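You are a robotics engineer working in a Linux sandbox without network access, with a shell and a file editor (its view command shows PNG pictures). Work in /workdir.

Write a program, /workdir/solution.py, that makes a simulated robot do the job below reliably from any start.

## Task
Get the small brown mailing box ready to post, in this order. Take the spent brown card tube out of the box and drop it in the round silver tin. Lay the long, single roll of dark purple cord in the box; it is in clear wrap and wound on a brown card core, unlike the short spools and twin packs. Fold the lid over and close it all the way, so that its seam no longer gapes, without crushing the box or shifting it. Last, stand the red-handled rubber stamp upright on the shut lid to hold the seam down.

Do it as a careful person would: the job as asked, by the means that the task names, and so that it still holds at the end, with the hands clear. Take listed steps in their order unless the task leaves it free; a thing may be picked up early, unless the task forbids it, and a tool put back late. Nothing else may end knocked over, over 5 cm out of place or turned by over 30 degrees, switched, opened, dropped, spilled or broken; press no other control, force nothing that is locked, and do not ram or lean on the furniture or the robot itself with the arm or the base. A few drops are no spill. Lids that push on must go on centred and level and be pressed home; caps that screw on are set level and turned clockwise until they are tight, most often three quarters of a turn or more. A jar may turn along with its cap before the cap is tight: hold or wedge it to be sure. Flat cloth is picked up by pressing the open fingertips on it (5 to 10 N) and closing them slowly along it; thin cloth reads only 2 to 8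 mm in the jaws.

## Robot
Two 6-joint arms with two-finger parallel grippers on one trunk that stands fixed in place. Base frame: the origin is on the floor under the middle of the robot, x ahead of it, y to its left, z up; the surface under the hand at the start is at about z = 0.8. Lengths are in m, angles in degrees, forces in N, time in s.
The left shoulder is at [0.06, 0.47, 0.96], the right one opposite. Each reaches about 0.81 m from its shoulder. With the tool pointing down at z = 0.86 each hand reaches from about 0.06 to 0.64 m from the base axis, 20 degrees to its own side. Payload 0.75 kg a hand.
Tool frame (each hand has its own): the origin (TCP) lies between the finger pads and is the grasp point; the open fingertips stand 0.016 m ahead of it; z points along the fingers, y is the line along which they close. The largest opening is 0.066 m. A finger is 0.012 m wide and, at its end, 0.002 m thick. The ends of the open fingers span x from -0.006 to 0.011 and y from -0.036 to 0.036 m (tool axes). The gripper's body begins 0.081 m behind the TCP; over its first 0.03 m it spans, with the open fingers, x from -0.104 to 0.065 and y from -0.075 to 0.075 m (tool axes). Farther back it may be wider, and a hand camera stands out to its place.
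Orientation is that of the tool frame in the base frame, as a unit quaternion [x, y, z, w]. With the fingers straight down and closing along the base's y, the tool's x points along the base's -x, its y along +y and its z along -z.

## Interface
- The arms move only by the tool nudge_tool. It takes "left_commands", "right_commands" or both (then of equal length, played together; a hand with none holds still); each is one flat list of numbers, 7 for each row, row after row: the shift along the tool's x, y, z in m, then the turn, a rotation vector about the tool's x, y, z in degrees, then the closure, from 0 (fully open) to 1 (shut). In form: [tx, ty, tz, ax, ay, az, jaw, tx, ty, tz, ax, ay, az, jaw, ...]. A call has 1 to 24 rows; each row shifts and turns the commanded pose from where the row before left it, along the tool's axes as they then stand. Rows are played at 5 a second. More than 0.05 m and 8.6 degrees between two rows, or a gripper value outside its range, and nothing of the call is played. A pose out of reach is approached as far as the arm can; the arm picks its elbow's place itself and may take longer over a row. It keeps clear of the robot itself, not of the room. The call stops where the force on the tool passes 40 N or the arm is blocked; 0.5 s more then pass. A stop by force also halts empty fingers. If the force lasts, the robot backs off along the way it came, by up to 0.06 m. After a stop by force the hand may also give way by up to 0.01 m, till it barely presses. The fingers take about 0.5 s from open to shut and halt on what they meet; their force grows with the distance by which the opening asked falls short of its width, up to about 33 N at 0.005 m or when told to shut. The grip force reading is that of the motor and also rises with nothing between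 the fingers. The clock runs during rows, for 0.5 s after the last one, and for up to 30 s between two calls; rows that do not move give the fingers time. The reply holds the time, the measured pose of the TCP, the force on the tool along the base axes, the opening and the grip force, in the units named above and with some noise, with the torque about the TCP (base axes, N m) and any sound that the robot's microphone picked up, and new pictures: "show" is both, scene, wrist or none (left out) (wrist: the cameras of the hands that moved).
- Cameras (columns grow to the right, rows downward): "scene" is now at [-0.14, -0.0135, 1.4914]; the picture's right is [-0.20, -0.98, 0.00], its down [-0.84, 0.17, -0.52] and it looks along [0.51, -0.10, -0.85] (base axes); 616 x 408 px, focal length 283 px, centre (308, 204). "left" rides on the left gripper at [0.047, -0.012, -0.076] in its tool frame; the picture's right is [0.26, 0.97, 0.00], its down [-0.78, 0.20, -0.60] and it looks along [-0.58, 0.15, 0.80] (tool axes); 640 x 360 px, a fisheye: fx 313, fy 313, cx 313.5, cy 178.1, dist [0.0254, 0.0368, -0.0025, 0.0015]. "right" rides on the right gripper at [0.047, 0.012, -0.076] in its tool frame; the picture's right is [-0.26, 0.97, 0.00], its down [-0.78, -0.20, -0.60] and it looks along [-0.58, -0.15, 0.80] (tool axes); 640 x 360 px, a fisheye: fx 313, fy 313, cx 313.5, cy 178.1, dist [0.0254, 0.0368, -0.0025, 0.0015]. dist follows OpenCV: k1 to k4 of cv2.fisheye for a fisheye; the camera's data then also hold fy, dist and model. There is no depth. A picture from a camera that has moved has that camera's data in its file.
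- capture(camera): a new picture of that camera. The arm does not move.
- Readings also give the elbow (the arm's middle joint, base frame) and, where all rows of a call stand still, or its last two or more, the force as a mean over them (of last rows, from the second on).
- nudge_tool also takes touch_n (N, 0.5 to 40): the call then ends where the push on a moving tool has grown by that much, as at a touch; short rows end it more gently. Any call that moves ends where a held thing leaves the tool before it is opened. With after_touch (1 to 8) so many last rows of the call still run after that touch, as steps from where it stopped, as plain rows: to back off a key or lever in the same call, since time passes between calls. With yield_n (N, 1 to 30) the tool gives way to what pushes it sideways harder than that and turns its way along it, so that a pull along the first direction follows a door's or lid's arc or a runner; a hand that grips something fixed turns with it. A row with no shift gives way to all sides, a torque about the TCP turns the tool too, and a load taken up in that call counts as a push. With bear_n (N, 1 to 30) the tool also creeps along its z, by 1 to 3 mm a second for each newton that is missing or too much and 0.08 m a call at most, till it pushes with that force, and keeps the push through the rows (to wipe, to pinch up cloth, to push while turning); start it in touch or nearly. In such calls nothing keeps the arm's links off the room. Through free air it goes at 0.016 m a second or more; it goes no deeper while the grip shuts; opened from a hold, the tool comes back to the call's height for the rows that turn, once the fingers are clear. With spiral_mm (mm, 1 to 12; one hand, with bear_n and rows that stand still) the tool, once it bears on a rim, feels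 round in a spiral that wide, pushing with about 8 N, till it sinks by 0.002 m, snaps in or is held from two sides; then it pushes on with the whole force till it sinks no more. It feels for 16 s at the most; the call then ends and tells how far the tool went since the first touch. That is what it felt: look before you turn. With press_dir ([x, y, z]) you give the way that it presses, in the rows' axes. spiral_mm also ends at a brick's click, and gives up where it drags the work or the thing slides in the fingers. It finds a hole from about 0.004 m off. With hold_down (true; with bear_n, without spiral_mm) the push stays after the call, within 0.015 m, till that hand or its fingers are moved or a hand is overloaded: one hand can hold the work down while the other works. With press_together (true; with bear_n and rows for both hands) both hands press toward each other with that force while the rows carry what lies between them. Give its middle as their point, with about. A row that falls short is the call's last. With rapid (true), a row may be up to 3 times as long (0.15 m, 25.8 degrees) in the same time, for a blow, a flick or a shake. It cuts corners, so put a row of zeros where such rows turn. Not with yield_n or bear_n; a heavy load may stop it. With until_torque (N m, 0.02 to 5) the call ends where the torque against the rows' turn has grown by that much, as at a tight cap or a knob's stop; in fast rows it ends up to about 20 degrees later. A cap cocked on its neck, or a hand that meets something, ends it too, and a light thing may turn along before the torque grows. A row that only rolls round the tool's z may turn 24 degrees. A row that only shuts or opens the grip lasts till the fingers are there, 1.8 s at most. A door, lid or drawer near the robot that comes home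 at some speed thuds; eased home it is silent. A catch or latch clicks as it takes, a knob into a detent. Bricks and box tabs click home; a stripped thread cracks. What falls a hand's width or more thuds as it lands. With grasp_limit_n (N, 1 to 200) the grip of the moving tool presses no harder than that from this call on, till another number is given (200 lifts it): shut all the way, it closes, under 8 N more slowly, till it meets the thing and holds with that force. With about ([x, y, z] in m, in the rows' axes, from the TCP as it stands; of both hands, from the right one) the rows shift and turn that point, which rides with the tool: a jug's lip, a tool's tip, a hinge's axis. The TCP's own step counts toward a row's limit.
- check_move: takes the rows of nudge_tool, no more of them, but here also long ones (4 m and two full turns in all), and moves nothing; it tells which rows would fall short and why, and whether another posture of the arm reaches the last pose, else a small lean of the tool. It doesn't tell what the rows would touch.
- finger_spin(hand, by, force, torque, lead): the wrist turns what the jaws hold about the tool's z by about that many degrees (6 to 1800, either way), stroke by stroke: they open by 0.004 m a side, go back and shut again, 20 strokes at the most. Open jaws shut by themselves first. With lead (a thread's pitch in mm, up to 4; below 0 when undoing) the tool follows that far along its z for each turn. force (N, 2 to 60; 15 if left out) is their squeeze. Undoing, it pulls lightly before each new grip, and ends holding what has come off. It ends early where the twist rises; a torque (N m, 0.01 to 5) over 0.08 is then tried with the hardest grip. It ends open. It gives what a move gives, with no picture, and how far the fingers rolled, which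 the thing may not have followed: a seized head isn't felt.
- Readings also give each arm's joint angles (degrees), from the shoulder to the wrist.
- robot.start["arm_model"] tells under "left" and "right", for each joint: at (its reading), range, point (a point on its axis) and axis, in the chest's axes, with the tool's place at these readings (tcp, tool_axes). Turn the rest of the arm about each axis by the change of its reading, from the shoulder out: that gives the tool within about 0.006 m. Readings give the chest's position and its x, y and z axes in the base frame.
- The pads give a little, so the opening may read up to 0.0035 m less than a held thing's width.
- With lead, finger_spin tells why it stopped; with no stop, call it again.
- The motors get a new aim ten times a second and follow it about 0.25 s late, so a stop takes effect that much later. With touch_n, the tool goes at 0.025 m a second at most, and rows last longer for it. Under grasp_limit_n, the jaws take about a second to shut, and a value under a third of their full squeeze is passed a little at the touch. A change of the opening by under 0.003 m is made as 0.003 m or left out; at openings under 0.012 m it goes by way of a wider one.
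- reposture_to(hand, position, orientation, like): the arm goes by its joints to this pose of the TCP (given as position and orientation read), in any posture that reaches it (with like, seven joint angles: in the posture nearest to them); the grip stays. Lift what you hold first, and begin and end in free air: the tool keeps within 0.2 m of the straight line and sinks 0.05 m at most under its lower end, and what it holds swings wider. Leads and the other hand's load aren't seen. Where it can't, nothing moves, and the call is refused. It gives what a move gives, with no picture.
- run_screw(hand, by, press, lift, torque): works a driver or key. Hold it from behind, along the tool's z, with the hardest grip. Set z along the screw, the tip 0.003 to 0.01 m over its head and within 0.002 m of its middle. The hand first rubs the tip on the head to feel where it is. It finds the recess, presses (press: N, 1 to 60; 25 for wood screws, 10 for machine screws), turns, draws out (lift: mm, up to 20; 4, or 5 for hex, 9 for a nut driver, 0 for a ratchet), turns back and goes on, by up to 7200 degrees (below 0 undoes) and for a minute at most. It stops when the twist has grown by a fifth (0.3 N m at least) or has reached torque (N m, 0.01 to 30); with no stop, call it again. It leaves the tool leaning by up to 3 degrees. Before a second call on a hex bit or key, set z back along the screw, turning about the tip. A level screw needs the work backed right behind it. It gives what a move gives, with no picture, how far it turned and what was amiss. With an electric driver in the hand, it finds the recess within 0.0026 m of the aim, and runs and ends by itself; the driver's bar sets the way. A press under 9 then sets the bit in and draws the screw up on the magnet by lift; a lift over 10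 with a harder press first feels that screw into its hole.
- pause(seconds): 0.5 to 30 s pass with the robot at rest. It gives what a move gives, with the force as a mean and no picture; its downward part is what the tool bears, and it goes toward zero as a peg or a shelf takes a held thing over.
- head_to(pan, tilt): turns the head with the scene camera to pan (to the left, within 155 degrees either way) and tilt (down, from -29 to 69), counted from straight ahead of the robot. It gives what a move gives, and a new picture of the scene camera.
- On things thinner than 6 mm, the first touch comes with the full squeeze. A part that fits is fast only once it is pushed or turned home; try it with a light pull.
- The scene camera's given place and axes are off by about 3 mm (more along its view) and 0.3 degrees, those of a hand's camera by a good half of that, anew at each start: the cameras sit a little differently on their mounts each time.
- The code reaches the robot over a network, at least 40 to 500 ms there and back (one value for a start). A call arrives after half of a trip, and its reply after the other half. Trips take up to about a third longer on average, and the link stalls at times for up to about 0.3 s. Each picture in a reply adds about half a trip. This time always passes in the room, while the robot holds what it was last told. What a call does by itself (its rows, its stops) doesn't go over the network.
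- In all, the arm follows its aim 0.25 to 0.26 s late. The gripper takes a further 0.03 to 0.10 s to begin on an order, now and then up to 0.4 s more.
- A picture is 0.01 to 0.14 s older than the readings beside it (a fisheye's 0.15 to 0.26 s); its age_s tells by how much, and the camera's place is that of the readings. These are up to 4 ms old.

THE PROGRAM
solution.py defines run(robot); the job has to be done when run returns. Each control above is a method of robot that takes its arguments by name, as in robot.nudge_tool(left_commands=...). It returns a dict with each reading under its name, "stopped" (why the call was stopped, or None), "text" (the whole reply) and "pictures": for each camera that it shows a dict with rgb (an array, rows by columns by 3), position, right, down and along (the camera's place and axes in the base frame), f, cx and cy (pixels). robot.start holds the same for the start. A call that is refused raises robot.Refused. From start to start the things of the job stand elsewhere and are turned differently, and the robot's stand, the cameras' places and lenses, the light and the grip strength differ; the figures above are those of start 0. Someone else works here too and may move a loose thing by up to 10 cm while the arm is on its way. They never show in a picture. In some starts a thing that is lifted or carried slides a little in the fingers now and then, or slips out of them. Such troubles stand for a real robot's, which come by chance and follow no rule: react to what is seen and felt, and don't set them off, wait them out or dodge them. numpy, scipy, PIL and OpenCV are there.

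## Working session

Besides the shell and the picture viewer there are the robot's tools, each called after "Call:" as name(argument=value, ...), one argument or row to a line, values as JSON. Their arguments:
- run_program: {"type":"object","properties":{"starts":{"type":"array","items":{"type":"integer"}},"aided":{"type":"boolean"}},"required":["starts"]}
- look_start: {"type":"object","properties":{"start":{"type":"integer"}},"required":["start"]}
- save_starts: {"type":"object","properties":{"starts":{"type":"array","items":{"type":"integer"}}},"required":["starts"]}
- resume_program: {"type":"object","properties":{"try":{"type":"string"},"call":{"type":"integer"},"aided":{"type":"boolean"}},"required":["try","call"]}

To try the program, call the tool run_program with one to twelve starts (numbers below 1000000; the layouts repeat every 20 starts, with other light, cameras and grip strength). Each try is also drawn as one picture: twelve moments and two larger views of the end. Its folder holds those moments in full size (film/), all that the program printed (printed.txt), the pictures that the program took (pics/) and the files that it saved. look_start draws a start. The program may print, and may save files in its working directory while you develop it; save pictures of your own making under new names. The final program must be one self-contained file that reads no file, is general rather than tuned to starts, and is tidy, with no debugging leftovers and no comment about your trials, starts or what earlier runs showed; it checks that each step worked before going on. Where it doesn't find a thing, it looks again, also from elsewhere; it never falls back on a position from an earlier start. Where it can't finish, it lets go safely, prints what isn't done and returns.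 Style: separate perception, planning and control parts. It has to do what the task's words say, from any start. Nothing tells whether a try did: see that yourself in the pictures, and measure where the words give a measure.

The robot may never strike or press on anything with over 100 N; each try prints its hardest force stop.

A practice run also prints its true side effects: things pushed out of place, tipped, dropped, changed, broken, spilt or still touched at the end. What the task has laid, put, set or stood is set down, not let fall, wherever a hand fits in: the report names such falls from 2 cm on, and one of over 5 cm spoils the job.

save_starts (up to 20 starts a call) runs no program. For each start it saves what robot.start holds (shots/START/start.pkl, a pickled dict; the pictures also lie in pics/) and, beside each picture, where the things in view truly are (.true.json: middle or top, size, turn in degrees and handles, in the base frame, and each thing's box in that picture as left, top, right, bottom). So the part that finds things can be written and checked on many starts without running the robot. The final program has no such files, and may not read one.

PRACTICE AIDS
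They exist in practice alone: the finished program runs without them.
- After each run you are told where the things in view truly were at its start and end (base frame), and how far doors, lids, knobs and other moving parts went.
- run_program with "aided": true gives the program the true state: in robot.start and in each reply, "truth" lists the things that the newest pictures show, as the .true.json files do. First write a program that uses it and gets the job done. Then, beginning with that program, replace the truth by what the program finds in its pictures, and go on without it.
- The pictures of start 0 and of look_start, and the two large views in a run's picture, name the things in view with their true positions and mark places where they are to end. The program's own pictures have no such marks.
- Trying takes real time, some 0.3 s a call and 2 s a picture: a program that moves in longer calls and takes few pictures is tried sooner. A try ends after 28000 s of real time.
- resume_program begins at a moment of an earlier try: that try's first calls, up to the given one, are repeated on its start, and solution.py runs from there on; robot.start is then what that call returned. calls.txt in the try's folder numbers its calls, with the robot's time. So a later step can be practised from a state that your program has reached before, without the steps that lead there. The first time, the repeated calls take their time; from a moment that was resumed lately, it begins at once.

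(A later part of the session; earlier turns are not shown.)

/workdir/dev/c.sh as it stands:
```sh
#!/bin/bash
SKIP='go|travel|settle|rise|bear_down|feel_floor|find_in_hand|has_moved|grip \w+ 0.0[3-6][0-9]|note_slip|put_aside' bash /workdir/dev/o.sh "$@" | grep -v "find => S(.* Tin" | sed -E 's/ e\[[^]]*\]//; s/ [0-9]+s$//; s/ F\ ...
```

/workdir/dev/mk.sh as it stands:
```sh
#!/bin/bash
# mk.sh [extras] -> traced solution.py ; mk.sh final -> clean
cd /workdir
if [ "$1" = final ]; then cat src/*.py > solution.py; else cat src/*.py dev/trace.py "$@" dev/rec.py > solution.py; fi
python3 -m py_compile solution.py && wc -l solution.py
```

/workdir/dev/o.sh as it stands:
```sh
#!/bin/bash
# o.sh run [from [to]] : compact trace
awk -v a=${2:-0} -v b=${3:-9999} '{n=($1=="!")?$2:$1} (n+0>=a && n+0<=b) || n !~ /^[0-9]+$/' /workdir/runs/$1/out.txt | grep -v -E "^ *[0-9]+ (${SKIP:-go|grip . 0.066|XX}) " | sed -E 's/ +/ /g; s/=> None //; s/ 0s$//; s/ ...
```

Call:
run_program(
  starts=[160,162,165,170,171,175,177,161],
  aided=true,
)

```text
start 160: the program ran to its end; ended at 259 s after 105 calls; force stops 0; side effects: none; picture: runs/030_start160/film.png
truly, at the start (base frame, m): spent card core middle [0.39, 0.0, 0.825], turned -90.0 degrees; scrap tin top [0.449, -0.274, 0.804], turned -103.0 degrees; wrapped purple cone middle [0.444, 0.176, 0.815], turned -90.0 degrees; mailing box top [0.39, 0.0, 0.804], turned 90.0 degrees; mailing box lid middle [0.318, 0.0, 0.901], turned to 110.0 degrees (shut 0.0, open 115.0); rubber stamp middle [0.276, -0.201, 0.839], turned -111.0 degrees; mailing box top top [0.314, 0.0, 0.905], turned 90.0 degrees; kraft mailing box middle [0.39, 0.0, 0.821], turned 90.0 degrees; scrap tin middle [0.449, -0.274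, 0.825], turned -103.0 degrees; bench scale tare button middle [0.544, -0.255, 0.819], slid to -0.0 (shut 0.0, open 0.002); prussian blue cord spool middle [0.603, 0.118, 0.922], turned -90.0 degrees; whale-fall blue cord spool middle [0.603, 0.089, 0.922], turned -90.0 degrees; iceland blue cord spool middle [0.603, 0.148, 0.922], turned -90.0 degrees; navy twin pack middle [0.562, -0.06, 0.814], turned -93.0 degrees; jade blue cord spool middle [0.603, 0.059, 0.922], turned -90.0 degrees; wave blue cord spool middle [0.632, 0.118, 0.956], turned -90.0 degrees
truly, at the end (base frame, m): spent card core middle [0.443, -0.277, 0.825], turned -180.0 degrees; scrap tin top [0.449, -0.274, 0.804], turned -103.0 degrees; mailing box lid middle [0.401, -0.001, 0.842], turned to -0.0 degrees (shut 0.0, open 115.0); rubber stamp middle [0.276, -0.201, 0.839], turned -111.0 degrees; mailing box top top [0.407, -0.001, 0.844], turned 90.0 degrees; sponge middle [0.32, -0.6, 0.816]; scrap tin middle [0.449, -0.274, 0.825], turned -103.0 degrees; empty bobbin middle [0.535, 0.545, 0.822], turned 110.0 degrees; spray bottle trigger middle [0.388, -0.807, 1.025], turned to -0.0 degrees (shut 0.0, open 20.0); wrapped ivory spool middle [0.554, 0.444, 0.814], turned 46.0 degrees; wrapped coral spool middle [0.538, 0.336, 0.814], turned 72.0 degrees; wrapped lilac spool middle [0.527, 0.292, 0.814], turned 174.0 degrees; red cord sample sachet middle [0.55, -0.565, 0.801], turned -86.0 degrees; blue cord cone middle [0.605, 0.5, 0.862], turned -90.0 degrees; blossom twin pack middle [0.585, 0.389, 0.814], turned -52.0 degrees; green cord sample sachet middle [0.54, -0.645, 0.801], turned -96.0 degrees
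truly, parts that move: mailing box lid turns from 0 (shut) to 115 (open) degrees: 110 at the start, -0 to 110.3 on the way, -0 at the end; bench scale tare button slides from 0 (shut) to 2 (open) mm: -0 at the start, -0 to -0 on the way, -0 at the end; spray bottle trigger turns from 0 (shut) to 20 (open) degrees: -0 at the start, -0 to -0 on the way, -0 at the end
Not done: stand the stamp on the lid.

start 162: the program ran to its end; ended at 270 s after 106 calls; force stops 0; side effects: none; picture: runs/030_start162/film.png
truly, at the start (base frame, m): spent card core middle [0.39, 0.0, 0.825], turned -90.0 degrees; scrap tin top [0.303, -0.207, 0.804], turned -32.0 degrees; wrapped purple cone middle [0.444, 0.176, 0.815], turned -90.0 degrees; mailing box top [0.39, 0.0, 0.804], turned 90.0 degrees; mailing box lid middle [0.318, 0.0, 0.901], turned to 110.0 degrees (shut 0.0, open 115.0); rubber stamp middle [0.41, -0.277, 0.839], turned -136.0 degrees; mailing box top top [0.314, 0.0, 0.905], turned 90.0 degrees; scrap tin middle [0.303, -0.207, 0.825], turned -32.0 degrees; kraft mailing box middle [0.39, 0.0, 0.821], turned 90.0 degrees; bench scale tare button middle [0.544, -0.255, 0.819], slid to -0.0 (shut 0.0, open 0.002); whale-fall blue cord spool middle [0.603, 0.089, 0.922], turned -90.0 degrees; prussian blue cord spool middle [0.603, 0.118, 0.922], turned -90.0 degrees; navy twin pack middle [0.562, -0.06, 0.814], turned -93.0 degrees; jade blue cord spool middle [0.603, 0.059, 0.922], turned -90.0 degrees; iceland blue cord spool middle [0.603, 0.148, 0.922], turned -90.0 degrees; kraft sample tray middle [0.62, 0.08, 0.944], turned -90.0 degrees
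truly, at the end (base frame, m): spent card core middle [0.299, -0.211, 0.825], turned -166.0 degrees; scrap tin top [0.303, -0.207, 0.804], turned -32.0 degrees; wrapped purple cone middle [0.386, -0.01, 0.816], turned -1.0 degrees; mailing box top [0.391, 0.001, 0.804], turned 91.0 degrees; mailing box lid middle [0.4, 0.002, 0.842], turned to -0.0 degrees (shut 0.0, open 115.0); rubber stamp middle [0.41, -0.277, 0.839], turned -136.0 degrees; mailing box top top [0.406, 0.002, 0.844], turned 91.0 degrees; sponge middle [0.32, -0.6, 0.816]; scrap tin middle [0.303, -0.207, 0.825], turned -32.0 degrees; empty bobbin middle [0.535, 0.545, 0.822], turned 110.0 degrees; wrapped ivory spool middle [0.554, 0.444, 0.814], turned 46.0 degrees; wrapped coral spool middle [0.538, 0.336, 0.814], turned 72.0 degrees; wrapped lilac spool middle [0.527, 0.292, 0.814], turned 174.0 degrees; red cord sample sachet middle [0.55, -0.565, 0.801], turned -86.0 degrees; blue cord cone middle [0.605, 0.5, 0.862], turned -90.0 degrees; blossom twin pack middle [0.585, 0.389, 0.814], turned -52.0 degrees
truly, parts that move: mailing box lid turns from 0 (shut) to 115 (open) degrees: 110 at the start, -0 to 110.4 on the way, -0 at the end; bench scale tare button slides from 0 (shut) to 2 (open) mm: -0 at the start, -0 to -0 on the way, -0 at the end; spray bottle trigger turns from 0 (shut) to 20 (open) degrees: -0 at the start, -0 to -0 on the way, -0 at the end
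Not done: stand the stamp on the lid.

start 165: the program ran to its end; ended at 186 s after 76 calls; force stops 0; side effects: none; picture: runs/030_start165/film.png
truly, at the start (base frame, m): spent card core middle [0.39, 0.1, 0.825], turned -90.0 degrees; scrap tin top [0.412, -0.088, 0.804], turned -139.0 degrees; wrapped purple cone middle [0.444, 0.276, 0.815], turned -90.0 degrees; mailing box top [0.39, 0.1, 0.804], turned 90.0 degrees; mailing box lid middle [0.318, 0.1, 0.901], turned to 110.0 degrees (shut 0.0, open 115.0); rubber stamp middle [0.3, -0.183, 0.839], turned 72.0 degrees; mailing box top top [0.314, 0.1, 0.905], turned 90.0 degrees; scrap tin middle [0.412, -0.088, 0.825], turned -139.0 degrees; kraft mailing box middle [0.39, 0.1, 0.821], turned 90.0 degrees; whale-fall blue cord spool middle [0.603, 0.189, 0.922], turned -90.0 degrees; prussian blue cord spool middle [0.603, 0.218, 0.922], turned -90.0 degrees; jade blue cord spool middle [0.603, 0.159, 0.922], turned -90.0 degrees; iceland blue cord spool middle [0.603, 0.248, 0.922], turned -90.0 degrees; bench scale tare button middle [0.544, -0.155, 0.819], slid to -0.0 (shut 0.0, open 0.002); moonlight blue cord spool middle [0.632, 0.188, 0.956], turned -90.0 degrees; wave blue cord spool middle [0.632, 0.218, 0.956], turned -90.0 degrees
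truly, at the end (base frame, m): spent card core middle [0.413, -0.09, 0.825], turned -42.0 degrees; scrap tin top [0.412, -0.088, 0.804], turned -139.0 degrees; mailing box top [0.393, 0.099, 0.804], turned 90.0 degrees; mailing box lid middle [0.402, 0.099, 0.842], turned to -0.0 degrees (shut 0.0, open 115.0); rubber stamp middle [0.3, -0.183, 0.839], turned 72.0 degrees; mailing box top top [0.408, 0.099, 0.844], turned 90.0 degrees; sponge middle [0.32, -0.5, 0.816]; spray bottle trigger middle [0.388, -0.707, 1.025], turned to -0.0 degrees (shut 0.0, open 20.0); spray bottle middle [0.42, -0.725, 0.935], turned -30.0 degrees; wrapped lilac spool middle [0.527, 0.391, 0.814], turned 174.0 degrees; wrapped coral spool middle [0.538, 0.436, 0.814], turned 72.0 degrees; red cord sample sachet middle [0.55, -0.465, 0.801], turned -86.0 degrees; green cord sample sachet middle [0.54, -0.545, 0.801], turned -96.0 degrees; wrapped ivory spool middle [0.554, 0.543, 0.814], turned 46.0 degrees; blossom twin pack middle [0.585, 0.489, 0.814], turned -52.0 degrees; yellow cord sample sachet middle [0.55, -0.625, 0.801], turned -81.0 degrees
truly, parts that move: mailing box lid turns from 0 (shut) to 115 (open) degrees: 110 at the start, -0 to 110.4 on the way, -0 at the end; bench scale tare button slides from 0 (shut) to 2 (open) mm: -0 at the start, -0 to -0 on the way, -0 at the end; spray bottle trigger turns from 0 (shut) to 20 (open) degrees: -0 at the start, -0 to -0 on the way, -0 at the end
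! 68 None ['heard: thud']
Not done: stand the stamp on the lid.

start 170: the program ran to its end; ended at 376 s after 119 calls; force stops 0; side effects: none; picture: runs/030_start170/film.png
truly, at the start (base frame, m): spent card core middle [0.39, 0.1, 0.825], turned -90.0 degrees; scrap tin top [0.442, -0.182, 0.804], turned 84.0 degrees; wrapped purple cone middle [0.444, 0.276, 0.815], turned -90.0 degrees; mailing box top [0.39, 0.1, 0.804], turned 90.0 degrees; mailing box lid middle [0.318, 0.1, 0.901], turned to 110.0 degrees (shut 0.0, open 115.0); rubber stamp middle [0.381, -0.069, 0.839], turned 18.0 degrees; mailing box top top [0.314, 0.1, 0.905], turned 90.0 degrees; kraft mailing box middle [0.39, 0.1, 0.821], turned 90.0 degrees; prussian blue cord spool middle [0.603, 0.218, 0.922], turned -90.0 degrees; iceland blue cord spool middle [0.603, 0.248, 0.922], turned -90.0 degrees; whale-fall blue cord spool middle [0.603, 0.189, 0.922], turned -90.0 degrees; jade blue cord spool middle [0.603, 0.159, 0.922], turned -90.0 degrees; wave blue cord spool middle [0.632, 0.218, 0.956], turned -90.0 degrees; sea blue cord spool middle [0.632, 0.247, 0.956], turned -90.0 degrees; moonlight blue cord spool middle [0.632, 0.188, 0.956], turned -90.0 degrees; kraft sample tray middle [0.62, 0.18, 0.944], turned -90.0 degrees
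truly, at the end (base frame, m): spent card core middle [0.43, -0.187, 0.825], turned -108.0 degrees; scrap tin top [0.442, -0.182, 0.804], turned 84.0 degrees; mailing box top [0.391, 0.099, 0.804], turned 90.0 degrees; mailing box lid middle [0.4, 0.099, 0.842], turned to -0.0 degrees (shut 0.0, open 115.0); rubber stamp middle [0.381, -0.069, 0.839], turned 18.0 degrees; mailing box top top [0.406, 0.099, 0.844], turned 90.0 degrees; sponge middle [0.32, -0.5, 0.816]; spray bottle trigger middle [0.388, -0.707, 1.025], turned to -0.0 degrees (shut 0.0, open 20.0); spray bottle middle [0.42, -0.725, 0.935], turned -30.0 degrees; wrapped lilac spool middle [0.527, 0.392, 0.814], turned 174.0 degrees; wrapped coral spool middle [0.538, 0.436, 0.814], turned 72.0 degrees; red cord sample sachet middle [0.55, -0.465, 0.801], turned -86.0 degrees; green cord sample sachet middle [0.54, -0.545, 0.801], turned -96.0 degrees; wrapped ivory spool middle [0.554, 0.544, 0.814], turned 46.0 degrees; scrap tin middle [0.442, -0.182, 0.825], turned 84.0 degrees; empty bobbin middle [0.535, 0.645, 0.822], turned 110.0 degrees
truly, parts that move: mailing box lid turns from 0 (shut) to 115 (open) degrees: 110 at the start, -0 to 110.4 on the way, -0 at the end; bench scale tare button slides from 0 (shut) to 2 (open) mm: -0 at the start, -0 to -0 on the way, -0 at the end; spray bottle trigger turns from 0 (shut) to 20 (open) degrees: -0 at the start, -0 to -0 on the way, -0 at the end; printer power switch turns from -12 (shut) to 12 (open) degrees: -12 at the start, -12 to -12 on the way, -12 at the end
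Not done: stand the stamp on the lid.

start 171: the program ran to its end; ended at 276 s after 106 calls; force stops 0; side effects: none; picture: runs/030_start171/film.png
truly, at the start (base frame, m): spent card core middle [0.39, 0.0, 0.825], turned -90.0 degrees; scrap tin top [0.374, -0.141, 0.804], turned 151.0 degrees; wrapped purple cone middle [0.444, 0.176, 0.815], turned -90.0 degrees; mailing box top [0.39, 0.0, 0.804], turned 90.0 degrees; mailing box lid middle [0.318, 0.0, 0.901], turned to 110.0 degrees (shut 0.0, open 115.0); rubber stamp middle [0.259, -0.251, 0.839], turned -40.0 degrees; mailing box top top [0.314, 0.0, 0.905], turned 90.0 degrees; scrap tin middle [0.374, -0.141, 0.825], turned 151.0 degrees; kraft mailing box middle [0.39, 0.0, 0.821], turned 90.0 degrees; bench scale tare button middle [0.544, -0.255, 0.819], slid to -0.0 (shut 0.0, open 0.002); navy twin pack middle [0.562, -0.06, 0.814], turned -93.0 degrees; prussian blue cord spool middle [0.603, 0.118, 0.922], turned -90.0 degrees; whale-fall blue cord spool middle [0.603, 0.089, 0.922], turned -90.0 degrees; iceland blue cord spool middle [0.603, 0.148, 0.922], turned -90.0 degrees; jade blue cord spool middle [0.603, 0.059, 0.922], turned -90.0 degrees; slate twin pack middle [0.57, -0.014, 0.814], turned -110.0 degrees
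truly, at the end (base frame, m): spent card core middle [0.37, -0.143, 0.825], turned -167.0 degrees; scrap tin top [0.374, -0.14, 0.804], turned 151.0 degrees; mailing box top [0.39, -0.004, 0.804], turned 89.0 degrees; mailing box lid middle [0.4, -0.004, 0.842], turned to -0.0 degrees (shut 0.0, open 115.0); rubber stamp middle [0.259, -0.251, 0.839], turned -40.0 degrees; mailing box top top [0.405, -0.004, 0.844], turned 89.0 degrees; sponge middle [0.32, -0.6, 0.816]; spray bottle trigger middle [0.388, -0.807, 1.025], turned to -0.0 degrees (shut 0.0, open 20.0); empty bobbin middle [0.525, 0.59, 0.822], turned 70.0 degrees; wrapped ivory spool middle [0.554, 0.443, 0.814], turned 46.0 degrees; wrapped coral spool middle [0.538, 0.336, 0.814], turned 72.0 degrees; scrap tin middle [0.374, -0.14, 0.825], turned 151.0 degrees; wrapped lilac spool middle [0.527, 0.291, 0.814], turned 174.0 degrees; red cord sample sachet middle [0.55, -0.565, 0.801], turned -86.0 degrees; blue cord cone middle [0.605, 0.5, 0.862], turned -90.0 degrees; blossom twin pack middle [0.585, 0.389, 0.814], turned -52.0 degrees
truly, parts that move: mailing box lid turns from 0 (shut) to 115 (open) degrees: 110 at the start, -0 to 110.4 on the way, -0 at the end; bench scale tare button slides from 0 (shut) to 2 (open) mm: -0 at the start, -0 to -0 on the way, -0 at the end; spray bottle trigger turns from 0 (shut) to 20 (open) degrees: -0 at the start, -0 to -0 on the way, -0 at the end
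Not done: stand the stamp on the lid.

start 175: the program ran to its end; ended at 237 s after 85 calls; force stops 0; side effects: none; picture: runs/030_start175/film.png
truly, at the start (base frame, m): spent card core middle [0.39, 0.05, 0.825], turned -90.0 degrees; scrap tin top [0.296, -0.128, 0.804], turned -77.0 degrees; wrapped purple cone middle [0.444, 0.226, 0.815], turned -90.0 degrees; mailing box top [0.39, 0.05, 0.804], turned 90.0 degrees; mailing box lid middle [0.318, 0.05, 0.901], turned to 110.0 degrees (shut 0.0, open 115.0); rubber stamp middle [0.394, -0.27, 0.839], turned 16.0 degrees; mailing box top top [0.314, 0.05, 0.905], turned 90.0 degrees; scrap tin middle [0.296, -0.128, 0.825], turned -77.0 degrees; kraft mailing box middle [0.39, 0.05, 0.821], turned 90.0 degrees; whale-fall blue cord spool middle [0.603, 0.139, 0.922], turned -90.0 degrees; jade blue cord spool middle [0.603, 0.109, 0.922], turned -90.0 degrees; prussian blue cord spool middle [0.603, 0.168, 0.922], turned -90.0 degrees; iceland blue cord spool middle [0.603, 0.198, 0.922], turned -90.0 degrees; moonlight blue cord spool middle [0.632, 0.138, 0.956], turned -90.0 degrees; kraft sample tray middle [0.62, 0.13, 0.944], turned -90.0 degrees; wave blue cord spool middle [0.632, 0.168, 0.956], turned -90.0 degrees
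truly, at the end (base frame, m): spent card core middle [0.302, -0.122, 0.815], turned 148.0 degrees; scrap tin top [0.296, -0.128, 0.804], turned -77.0 degrees; mailing box top [0.392, 0.044, 0.804], turned 89.0 degrees; mailing box lid middle [0.401, 0.044, 0.842], turned to -0.0 degrees (shut 0.0, open 115.0); rubber stamp middle [0.394, -0.27, 0.839], turned 16.0 degrees; mailing box top top [0.407, 0.044, 0.844], turned 89.0 degrees; sponge middle [0.32, -0.55, 0.816]; spray bottle trigger middle [0.388, -0.757, 1.025], turned to -0.0 degrees (shut 0.0, open 20.0); scrap tin middle [0.296, -0.128, 0.825], turned -77.0 degrees; wrapped coral spool middle [0.538, 0.386, 0.814], turned 72.0 degrees; wrapped lilac spool middle [0.527, 0.341, 0.814], turned 174.0 degrees; red cord sample sachet middle [0.55, -0.515, 0.801], turned -86.0 degrees; wrapped ivory spool middle [0.554, 0.493, 0.814], turned 46.0 degrees; spray bottle middle [0.42, -0.775, 0.935], turned -30.0 degrees; green cord sample sachet middle [0.54, -0.595, 0.801], turned -96.0 degrees; blossom twin pack middle [0.585, 0.439, 0.814], turned -52.0 degrees
truly, parts that move: mailing box lid turns from 0 (shut) to 115 (open) degrees: 110 at the start, -0 to 110.4 on the way, -0 at the end; bench scale tare button slides from 0 (shut) to 2 (open) mm: -0 at the start, -0 to -0 on the way, -0 at the end; spray bottle trigger turns from 0 (shut) to 20 (open) degrees: -0 at the start, -0 to -0 on the way, -0 at the end
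! 77 None ['heard: thud']
Not done: stand the stamp on the lid.

start 177: the program ran to its end; ended at 283 s after 108 calls; force stops 0; side effects: none; picture: runs/030_start177/film.png
truly, at the start (base frame, m): spent card core middle [0.39, 0.05, 0.825], turned -90.0 degrees; scrap tin top [0.417, -0.159, 0.804], turned 1.0 degrees; wrapped purple cone middle [0.444, 0.226, 0.815], turned -90.0 degrees; mailing box top [0.39, 0.05, 0.804], turned 90.0 degrees; mailing box lid middle [0.318, 0.05, 0.901], turned to 110.0 degrees (shut 0.0, open 115.0); rubber stamp middle [0.346, -0.078, 0.839], turned 81.0 degrees; mailing box top top [0.314, 0.05, 0.905], turned 90.0 degrees; scrap tin middle [0.417, -0.159, 0.825], turned 1.0 degrees; kraft mailing box middle [0.39, 0.05, 0.821], turned 90.0 degrees; prussian blue cord spool middle [0.603, 0.168, 0.922], turned -90.0 degrees; whale-fall blue cord spool middle [0.603, 0.139, 0.922], turned -90.0 degrees; iceland blue cord spool middle [0.603, 0.198, 0.922], turned -90.0 degrees; jade blue cord spool middle [0.603, 0.109, 0.922], turned -90.0 degrees; wave blue cord spool middle [0.632, 0.168, 0.956], turned -90.0 degrees; moonlight blue cord spool middle [0.632, 0.138, 0.956], turned -90.0 degrees; sea blue cord spool middle [0.632, 0.197, 0.956], turned -90.0 degrees
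truly, at the end (base frame, m): spent card core middle [0.41, -0.163, 0.825], turned -137.0 degrees; scrap tin top [0.417, -0.159, 0.804], turned 1.0 degrees; mailing box top [0.384, 0.044, 0.804], turned 89.0 degrees; mailing box lid middle [0.393, 0.044, 0.842], turned to -0.0 degrees (shut 0.0, open 115.0); rubber stamp middle [0.346, -0.078, 0.839], turned 81.0 degrees; mailing box top top [0.399, 0.044, 0.844], turned 89.0 degrees; sponge middle [0.32, -0.55, 0.816]; spray bottle trigger middle [0.388, -0.757, 1.025], turned to -0.0 degrees (shut 0.0, open 20.0); wrapped coral spool middle [0.538, 0.386, 0.814], turned 72.0 degrees; wrapped lilac spool middle [0.527, 0.342, 0.814], turned 174.0 degrees; wrapped ivory spool middle [0.554, 0.494, 0.814], turned 46.0 degrees; red cord sample sachet middle [0.55, -0.515, 0.801], turned -86.0 degrees; spray bottle middle [0.42, -0.775, 0.935], turned -30.0 degrees; scrap tin middle [0.417, -0.159, 0.825], turned 1.0 degrees; green cord sample sachet middle [0.54, -0.595, 0.801], turned -96.0 degrees; blossom twin pack middle [0.585, 0.439, 0.814], turned -52.0 degrees
truly, parts that move: mailing box lid turns from 0 (shut) to 115 (open) degrees: 110 at the start, -0 to 110.2 on the way, -0 at the end; bench scale tare button slides from 0 (shut) to 2 (open) mm: -0 at the start, -0 to -0 on the way, -0 at the end; spray bottle trigger turns from 0 (shut) to 20 (open) degrees: -0 at the start, -0 to -0 on the way, -0 at the end
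Not done: stand the stamp on the lid.

start 161: the program ran to its end; ended at 313 s after 119 calls; force stops 0; side effects: none; picture: runs/030_start161/film.png
truly, at the start (base frame, m): spent card core middle [0.39, 0.0, 0.825], turned -90.0 degrees; scrap tin top [0.327, -0.153, 0.804], turned 58.0 degrees; wrapped purple cone middle [0.444, 0.176, 0.815], turned -90.0 degrees; mailing box top [0.39, 0.0, 0.804], turned 90.0 degrees; mailing box lid middle [0.318, 0.0, 0.901], turned to 110.0 degrees (shut 0.0, open 115.0); rubber stamp middle [0.267, -0.297, 0.839], turned 113.0 degrees; mailing box top top [0.314, 0.0, 0.905], turned 90.0 degrees; scrap tin middle [0.327, -0.153, 0.825], turned 58.0 degrees; kraft mailing box middle [0.39, 0.0, 0.821], turned 90.0 degrees; bench scale tare button middle [0.544, -0.255, 0.819], slid to -0.0 (shut 0.0, open 0.002); navy twin pack middle [0.562, -0.06, 0.814], turned -93.0 degrees; whale-fall blue cord spool middle [0.603, 0.089, 0.922], turned -90.0 degrees; prussian blue cord spool middle [0.603, 0.118, 0.922], turned -90.0 degrees; jade blue cord spool middle [0.603, 0.059, 0.922], turned -90.0 degrees; iceland blue cord spool middle [0.603, 0.148, 0.922], turned -90.0 degrees; kraft sample tray middle [0.62, 0.08, 0.944], turned -90.0 degrees
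truly, at the end (base frame, m): spent card core middle [0.323, -0.155, 0.825], turned -151.0 degrees; scrap tin top [0.327, -0.153, 0.804], turned 58.0 degrees; wrapped purple cone middle [0.385, 0.012, 0.817], turned 178.0 degrees; mailing box top [0.391, -0.001, 0.804], turned 90.0 degrees; mailing box lid middle [0.4, -0.001, 0.842], turned to -0.0 degrees (shut 0.0, open 115.0); rubber stamp middle [0.267, -0.297, 0.839], turned 113.0 degrees; mailing box top top [0.406, -0.001, 0.844], turned 90.0 degrees; sponge middle [0.32, -0.6, 0.816]; scrap tin middle [0.327, -0.153, 0.825], turned 58.0 degrees; spray bottle trigger middle [0.388, -0.807, 1.025], turned to -0.0 degrees (shut 0.0, open 20.0); empty bobbin middle [0.525, 0.59, 0.822], turned 70.0 degrees; wrapped ivory spool middle [0.554, 0.443, 0.814], turned 46.0 degrees; wrapped coral spool middle [0.538, 0.336, 0.814], turned 72.0 degrees; wrapped lilac spool middle [0.527, 0.291, 0.814], turned 174.0 degrees; red cord sample sachet middle [0.55, -0.565, 0.801], turned -86.0 degrees; blue cord cone middle [0.605, 0.5, 0.862], turned -90.0 degrees
truly, parts that move: mailing box lid turns from 0 (shut) to 115 (open) degrees: 110 at the start, -0 to 110.2 on the way, -0 at the end; bench scale tare button slides from 0 (shut) to 2 (open) mm: -0 at the start, -0 to -0 on the way, -0 at the end; spray bottle trigger turns from 0 (shut) to 20 (open) degrees: -0 at the start, -0 to -0 on the way, -0 at the end
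! 111 None ['heard: thud']
Not done: stand the stamp on the lid.
```

```bash
cd /workdir; for s in 170 161; do echo == $s; bash dev/c.sh 030_start$s 40 125 | grep -v -E "(align|find) => S\([.0-9]* Box|lower|grip"; done; grep -c tip_over runs/030*/out.txt; cat dev/drop.py | head -8
```

```text
== 170
 43 align => S(.98 Tube[.2589 -.037 .821] z[.01 -.01 1]) d[-1 8 2]
 43 pick R Tube ([.259 -.036 .833] <90,18,-8>) 0
 50 find => S(.97 Tube[.255 -.0455 .8209] z[.02 -0 1])
 50 plan_move => T(4.4 R ([.255 -.046 .833] <60,18,0>) -> ([.436 -.179 .849] <30,10,0>) Tin)
 53 align => S(1.00 Tube[.2552 -.0456 .8209] z[.02 -0 1]) d[-3 2 2]
 60 pick R Tube ([.255 -.046 .833] <60,18,0>) 1 => .022
 62 align => S(.66 Tin[.4344 -.1804 .7999] z[0 0 1]) d[-2 2 3]
 66 put R <30,10,0> => True
 71 align => S(.66 Tin[.4346 -.1804 .7999] z[0 0 1]) d[-1 0 1]
 71 find => S(.81 Tube[.4222 -.186 .825] z[.01 -.01 1])
 74 find => S(.81 Roll[.4251 .2718 .8149] z[1 .02 -0])
 74 plan_move => T(8.5 L ([.424 .272 .82] <1,10,0>) -> ([.375 .102 .83] <-85,9,-16>) Box)
 76 align => S(.91 Roll[.4254 .2719 .8149] z[1 .01 -0]) d[-1 -2 2]
 81 pick L 0 => .043
 83 DROP roll of cord row 4 at [.431 .22 .895]
 89 find => S(.56 Roll[.346 .2551 .8151] z[-.26 .96 0])
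 89 plan_move => T(8.9 L ([.346 .255 .824] <-75,2,0>) -> ([.383 .102 .83] <-88,2,-8>) Box)
 91 align => S(.96 Roll[.3463 .255 .8151] z[-.25 .97 0]) d[-3 -0 1]
 97 pick L 0 => .043
 104 put L <-88,2,-8> => True
 107 find => S(.96 Roll[.3865 .0989 .8191] z[.04 1 0])
Not done: stand the stamp on the lid.
== 161
 40 align => S(.10 Roll[.4329 .1742 .8149] z[1 .02 -0]) d[-7 -11 -1]
 40 pick L 0
 44 find => S(.87 Roll[.3614 .1958 .815] z[-.91 .42 0])
 44 plan_move => T(10.4 L ([.359 .197 .824] <-25,18,0>) -> ([.391 .006 .83] <-87,18,-8>) Box)
 46 align => S(.91 Roll[.3619 .1959 .815] z[-.91 .42 0]) d[-3 -3 2]
 51 pick L 1 => .044
 53 DROP roll of cord row 9 at [.407 .092 .892]
 59 find => S(-.00 Roll[.3942 .0909 .8152] z[1 .02 0])
 61 find => S(.92 Roll[.4314 .198 .8152] z[1 .01 -0])
 63 find => S(.94 Roll[.4271 .1973 .8148] z[-1 0 0])
 63 plan_move => T(11.1 L ([.424 .197 .823] <0,18,0>) -> ([.391 .006 .83] <-87,18,-8>) Box)
 65 align => S(.94 Roll[.4276 .1974 .8148] z[-1 -.01 0]) d[-4 -3 3]
 72 pick L 0 => .030
 78 put L <1,19,-1> => True
 83 tip_over L
 87 find => S(.95 Roll[.4194 .1951 .815] z[1 .01 0])
 87 plan_move => T(11.1 L ([.417 .195 .824] <1,18,0>) -> ([.391 .006 .83] <-87,18,-8>) Box)
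 89 align => S(.98 Roll[.42 .1951 .815] z[1 .01 0]) d[-4 -2 3]
 95 pick L 0 => .044
 103 put L <-87,18,-8> => True
 106 find => S(1.00 Roll[.3783 .0055 .8192] z[.03 1 -0])
! 111 None ['heard: thud']
Not done: stand the stamp on the lid.
runs/030_start160/out.txt:1
runs/030_start161/out.txt:1
runs/030_start162/out.txt:1
runs/030_start165/out.txt:0
runs/030_start170/out.txt:0
runs/030_start171/out.txt:1
runs/030_start175/out.txt:0
runs/030_start177/out.txt:1


# practice only: let go in mid carry, to rehearse the recovery
DROPS = {Tube: 1, Roll: 1, Stamp: 1}
def _drops():
    travel, play, state = Job.travel, Arm.play, {}
    def t(self, arm, goal):
        rng = state.setdefault('rng', np.random.default_rng(int(abs(self.robot.start['left_position'][0] * 1e4 + self.robot.start['right_joint angles'][0] * 77))))
```

```bash
cd /workdir; bash dev/c.sh 030_start170 0 50; grep -A12 "pick" runs/030_start16[02]/out.txt | grep -E "pick|tip_over" | sed -E 's/.*out.txt.//; s/Roll \(.*\)//' | tr '\n' ';' | cut -c1-900
```

```text
 3 find => S(.91 Box[.3819 .1018] yaw 2.1 lid 109.3)
 3 find => S(.97 Stamp[.3754 -.0693 .8] z[-0 0 1])
 3 find => S(.86 Roll[.4237 .2667 .8151] z[1 0 -0])
 6 find => S(.91 Box[.3818 .0994] yaw .8 lid 109.1)
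 6 align => S(.91 Box[.382 .1022] yaw 2.2 lid 110.1) d[-4 -1 3]
 8 align => S(.97 Box[.3821 .1021] yaw 2.5 lid 109.9) d[-1 1 0]
 8 find => S(.90 Tube[.3825 .102 .825] z[0 -0 1])
 8 plan_move => T(12.7 R ([.385 .095 .845] <120,42,-8>) -> ([.438 -.177 .86] <45,10,0>) Tin)
 11 align => S(.27 Tube[.3825 .1023 .825] z[0 -0 1]) d[3 -8 -12]
 11 pick R Tube ([.385 .095 .845] <120,42,-8>) 0
 12 find => S(.81 Box[.3821 .1] yaw 1.2 lid 109.7)
 16 align => S(.98 Box[.3821 .102] yaw 2.6 lid 109.9) d[-1 1 0]
 16 find => S(.90 Tube[.385 .1453 .8251] z[0 0 1])
 16 plan_move => T(4.6 L ([.385 .145 .837] <-90,2,-8>) -> ([.26 -.035 .833] <-75,2,0>) None)
 20 find => S(.93 Box[.3818 .102] yaw 2.1 lid 108.7)
 20 align => S(.85 Box[.3823 .1015] yaw 1.0 lid 109.3) d[-7 1 2]
 23 align => S(1.00 Tube[.3863 .145 .8251] z[0 0 1]) d[-4 -3 -5]
 26 grip L 0 6.000 at [.3843 .1459 .8336] w.022
 27 pick L Tube ([.385 .145 .837] <-90,2,-8>) 1 => .022
 32 lower L ([.259 -.034 .828] <-75,2,-1>) => True
 34 put L <-75,2,0> => True
 35 find => S(.59 Box[.3831 .0999] yaw 1.3 lid 112.2)
 39 find => S(.85 Tube[.2591 -.0357 .821] z[.01 -.01 1])
 39 plan_move => T(5.5 R ([.259 -.036 .833] <90,18,-8>) -> ([.436 -.179 .849] <30,10,0>) Tin)
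 43 align => S(.98 Tube[.2589 -.037 .821] z[.01 -.01 1]) d[-1 8 2]
 43 pick R Tube ([.259 -.036 .833] <90,18,-8>) 0
 44 find => S(.74 Box[.3821 .1006] yaw 1.9 lid 109.6)
 50 find => S(.97 Tube[.255 -.0455 .8209] z[.02 -0 1])
 50 plan_move => T(4.4 R ([.255 -.046 .833] <60,18,0>) -> ([.436 -.179 .849] <30,10,0>) Tin)
Not done: stand the stamp on the lid.
  16 pick right Tube ([ 0.397 -0.002  0.837] <120,26,0>) 0 => 0.022 0s;  42 pick left  0 => 0.043 0s;  56 pick left  0 => 0.029 0s;  82 pick left  0 => 0.040 0s;  15 pick right Tube ([ 0.395 -0.     0.837] <120,26,0>) 0 => 0.022 0s;  40 pick left  0 => 0.043 0s;  60 pick right  0 => 0.031 0s;  83 pick right  0 => 0.044 1s;
```

```bash
cd /workdir; bash dev/mk.sh dev/drop.py; tail -12 dev/drop.py
```

```text
1805 solution.py
        self.aim = self.kinematics.joints(self.reading()); self.jaw = jaw
        raise Slipped
    Job.travel, Arm.play = t, p
    def do(self):
        self.survey()
        for name, step in list(self.steps):
            try: step(); self.steps = [s for s in self.steps if s[0] != name]
            except Unfinished as e:
                print('Stopped:', e)
                if 'lid' in name: raise
    Job.do = do
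_drops()
```

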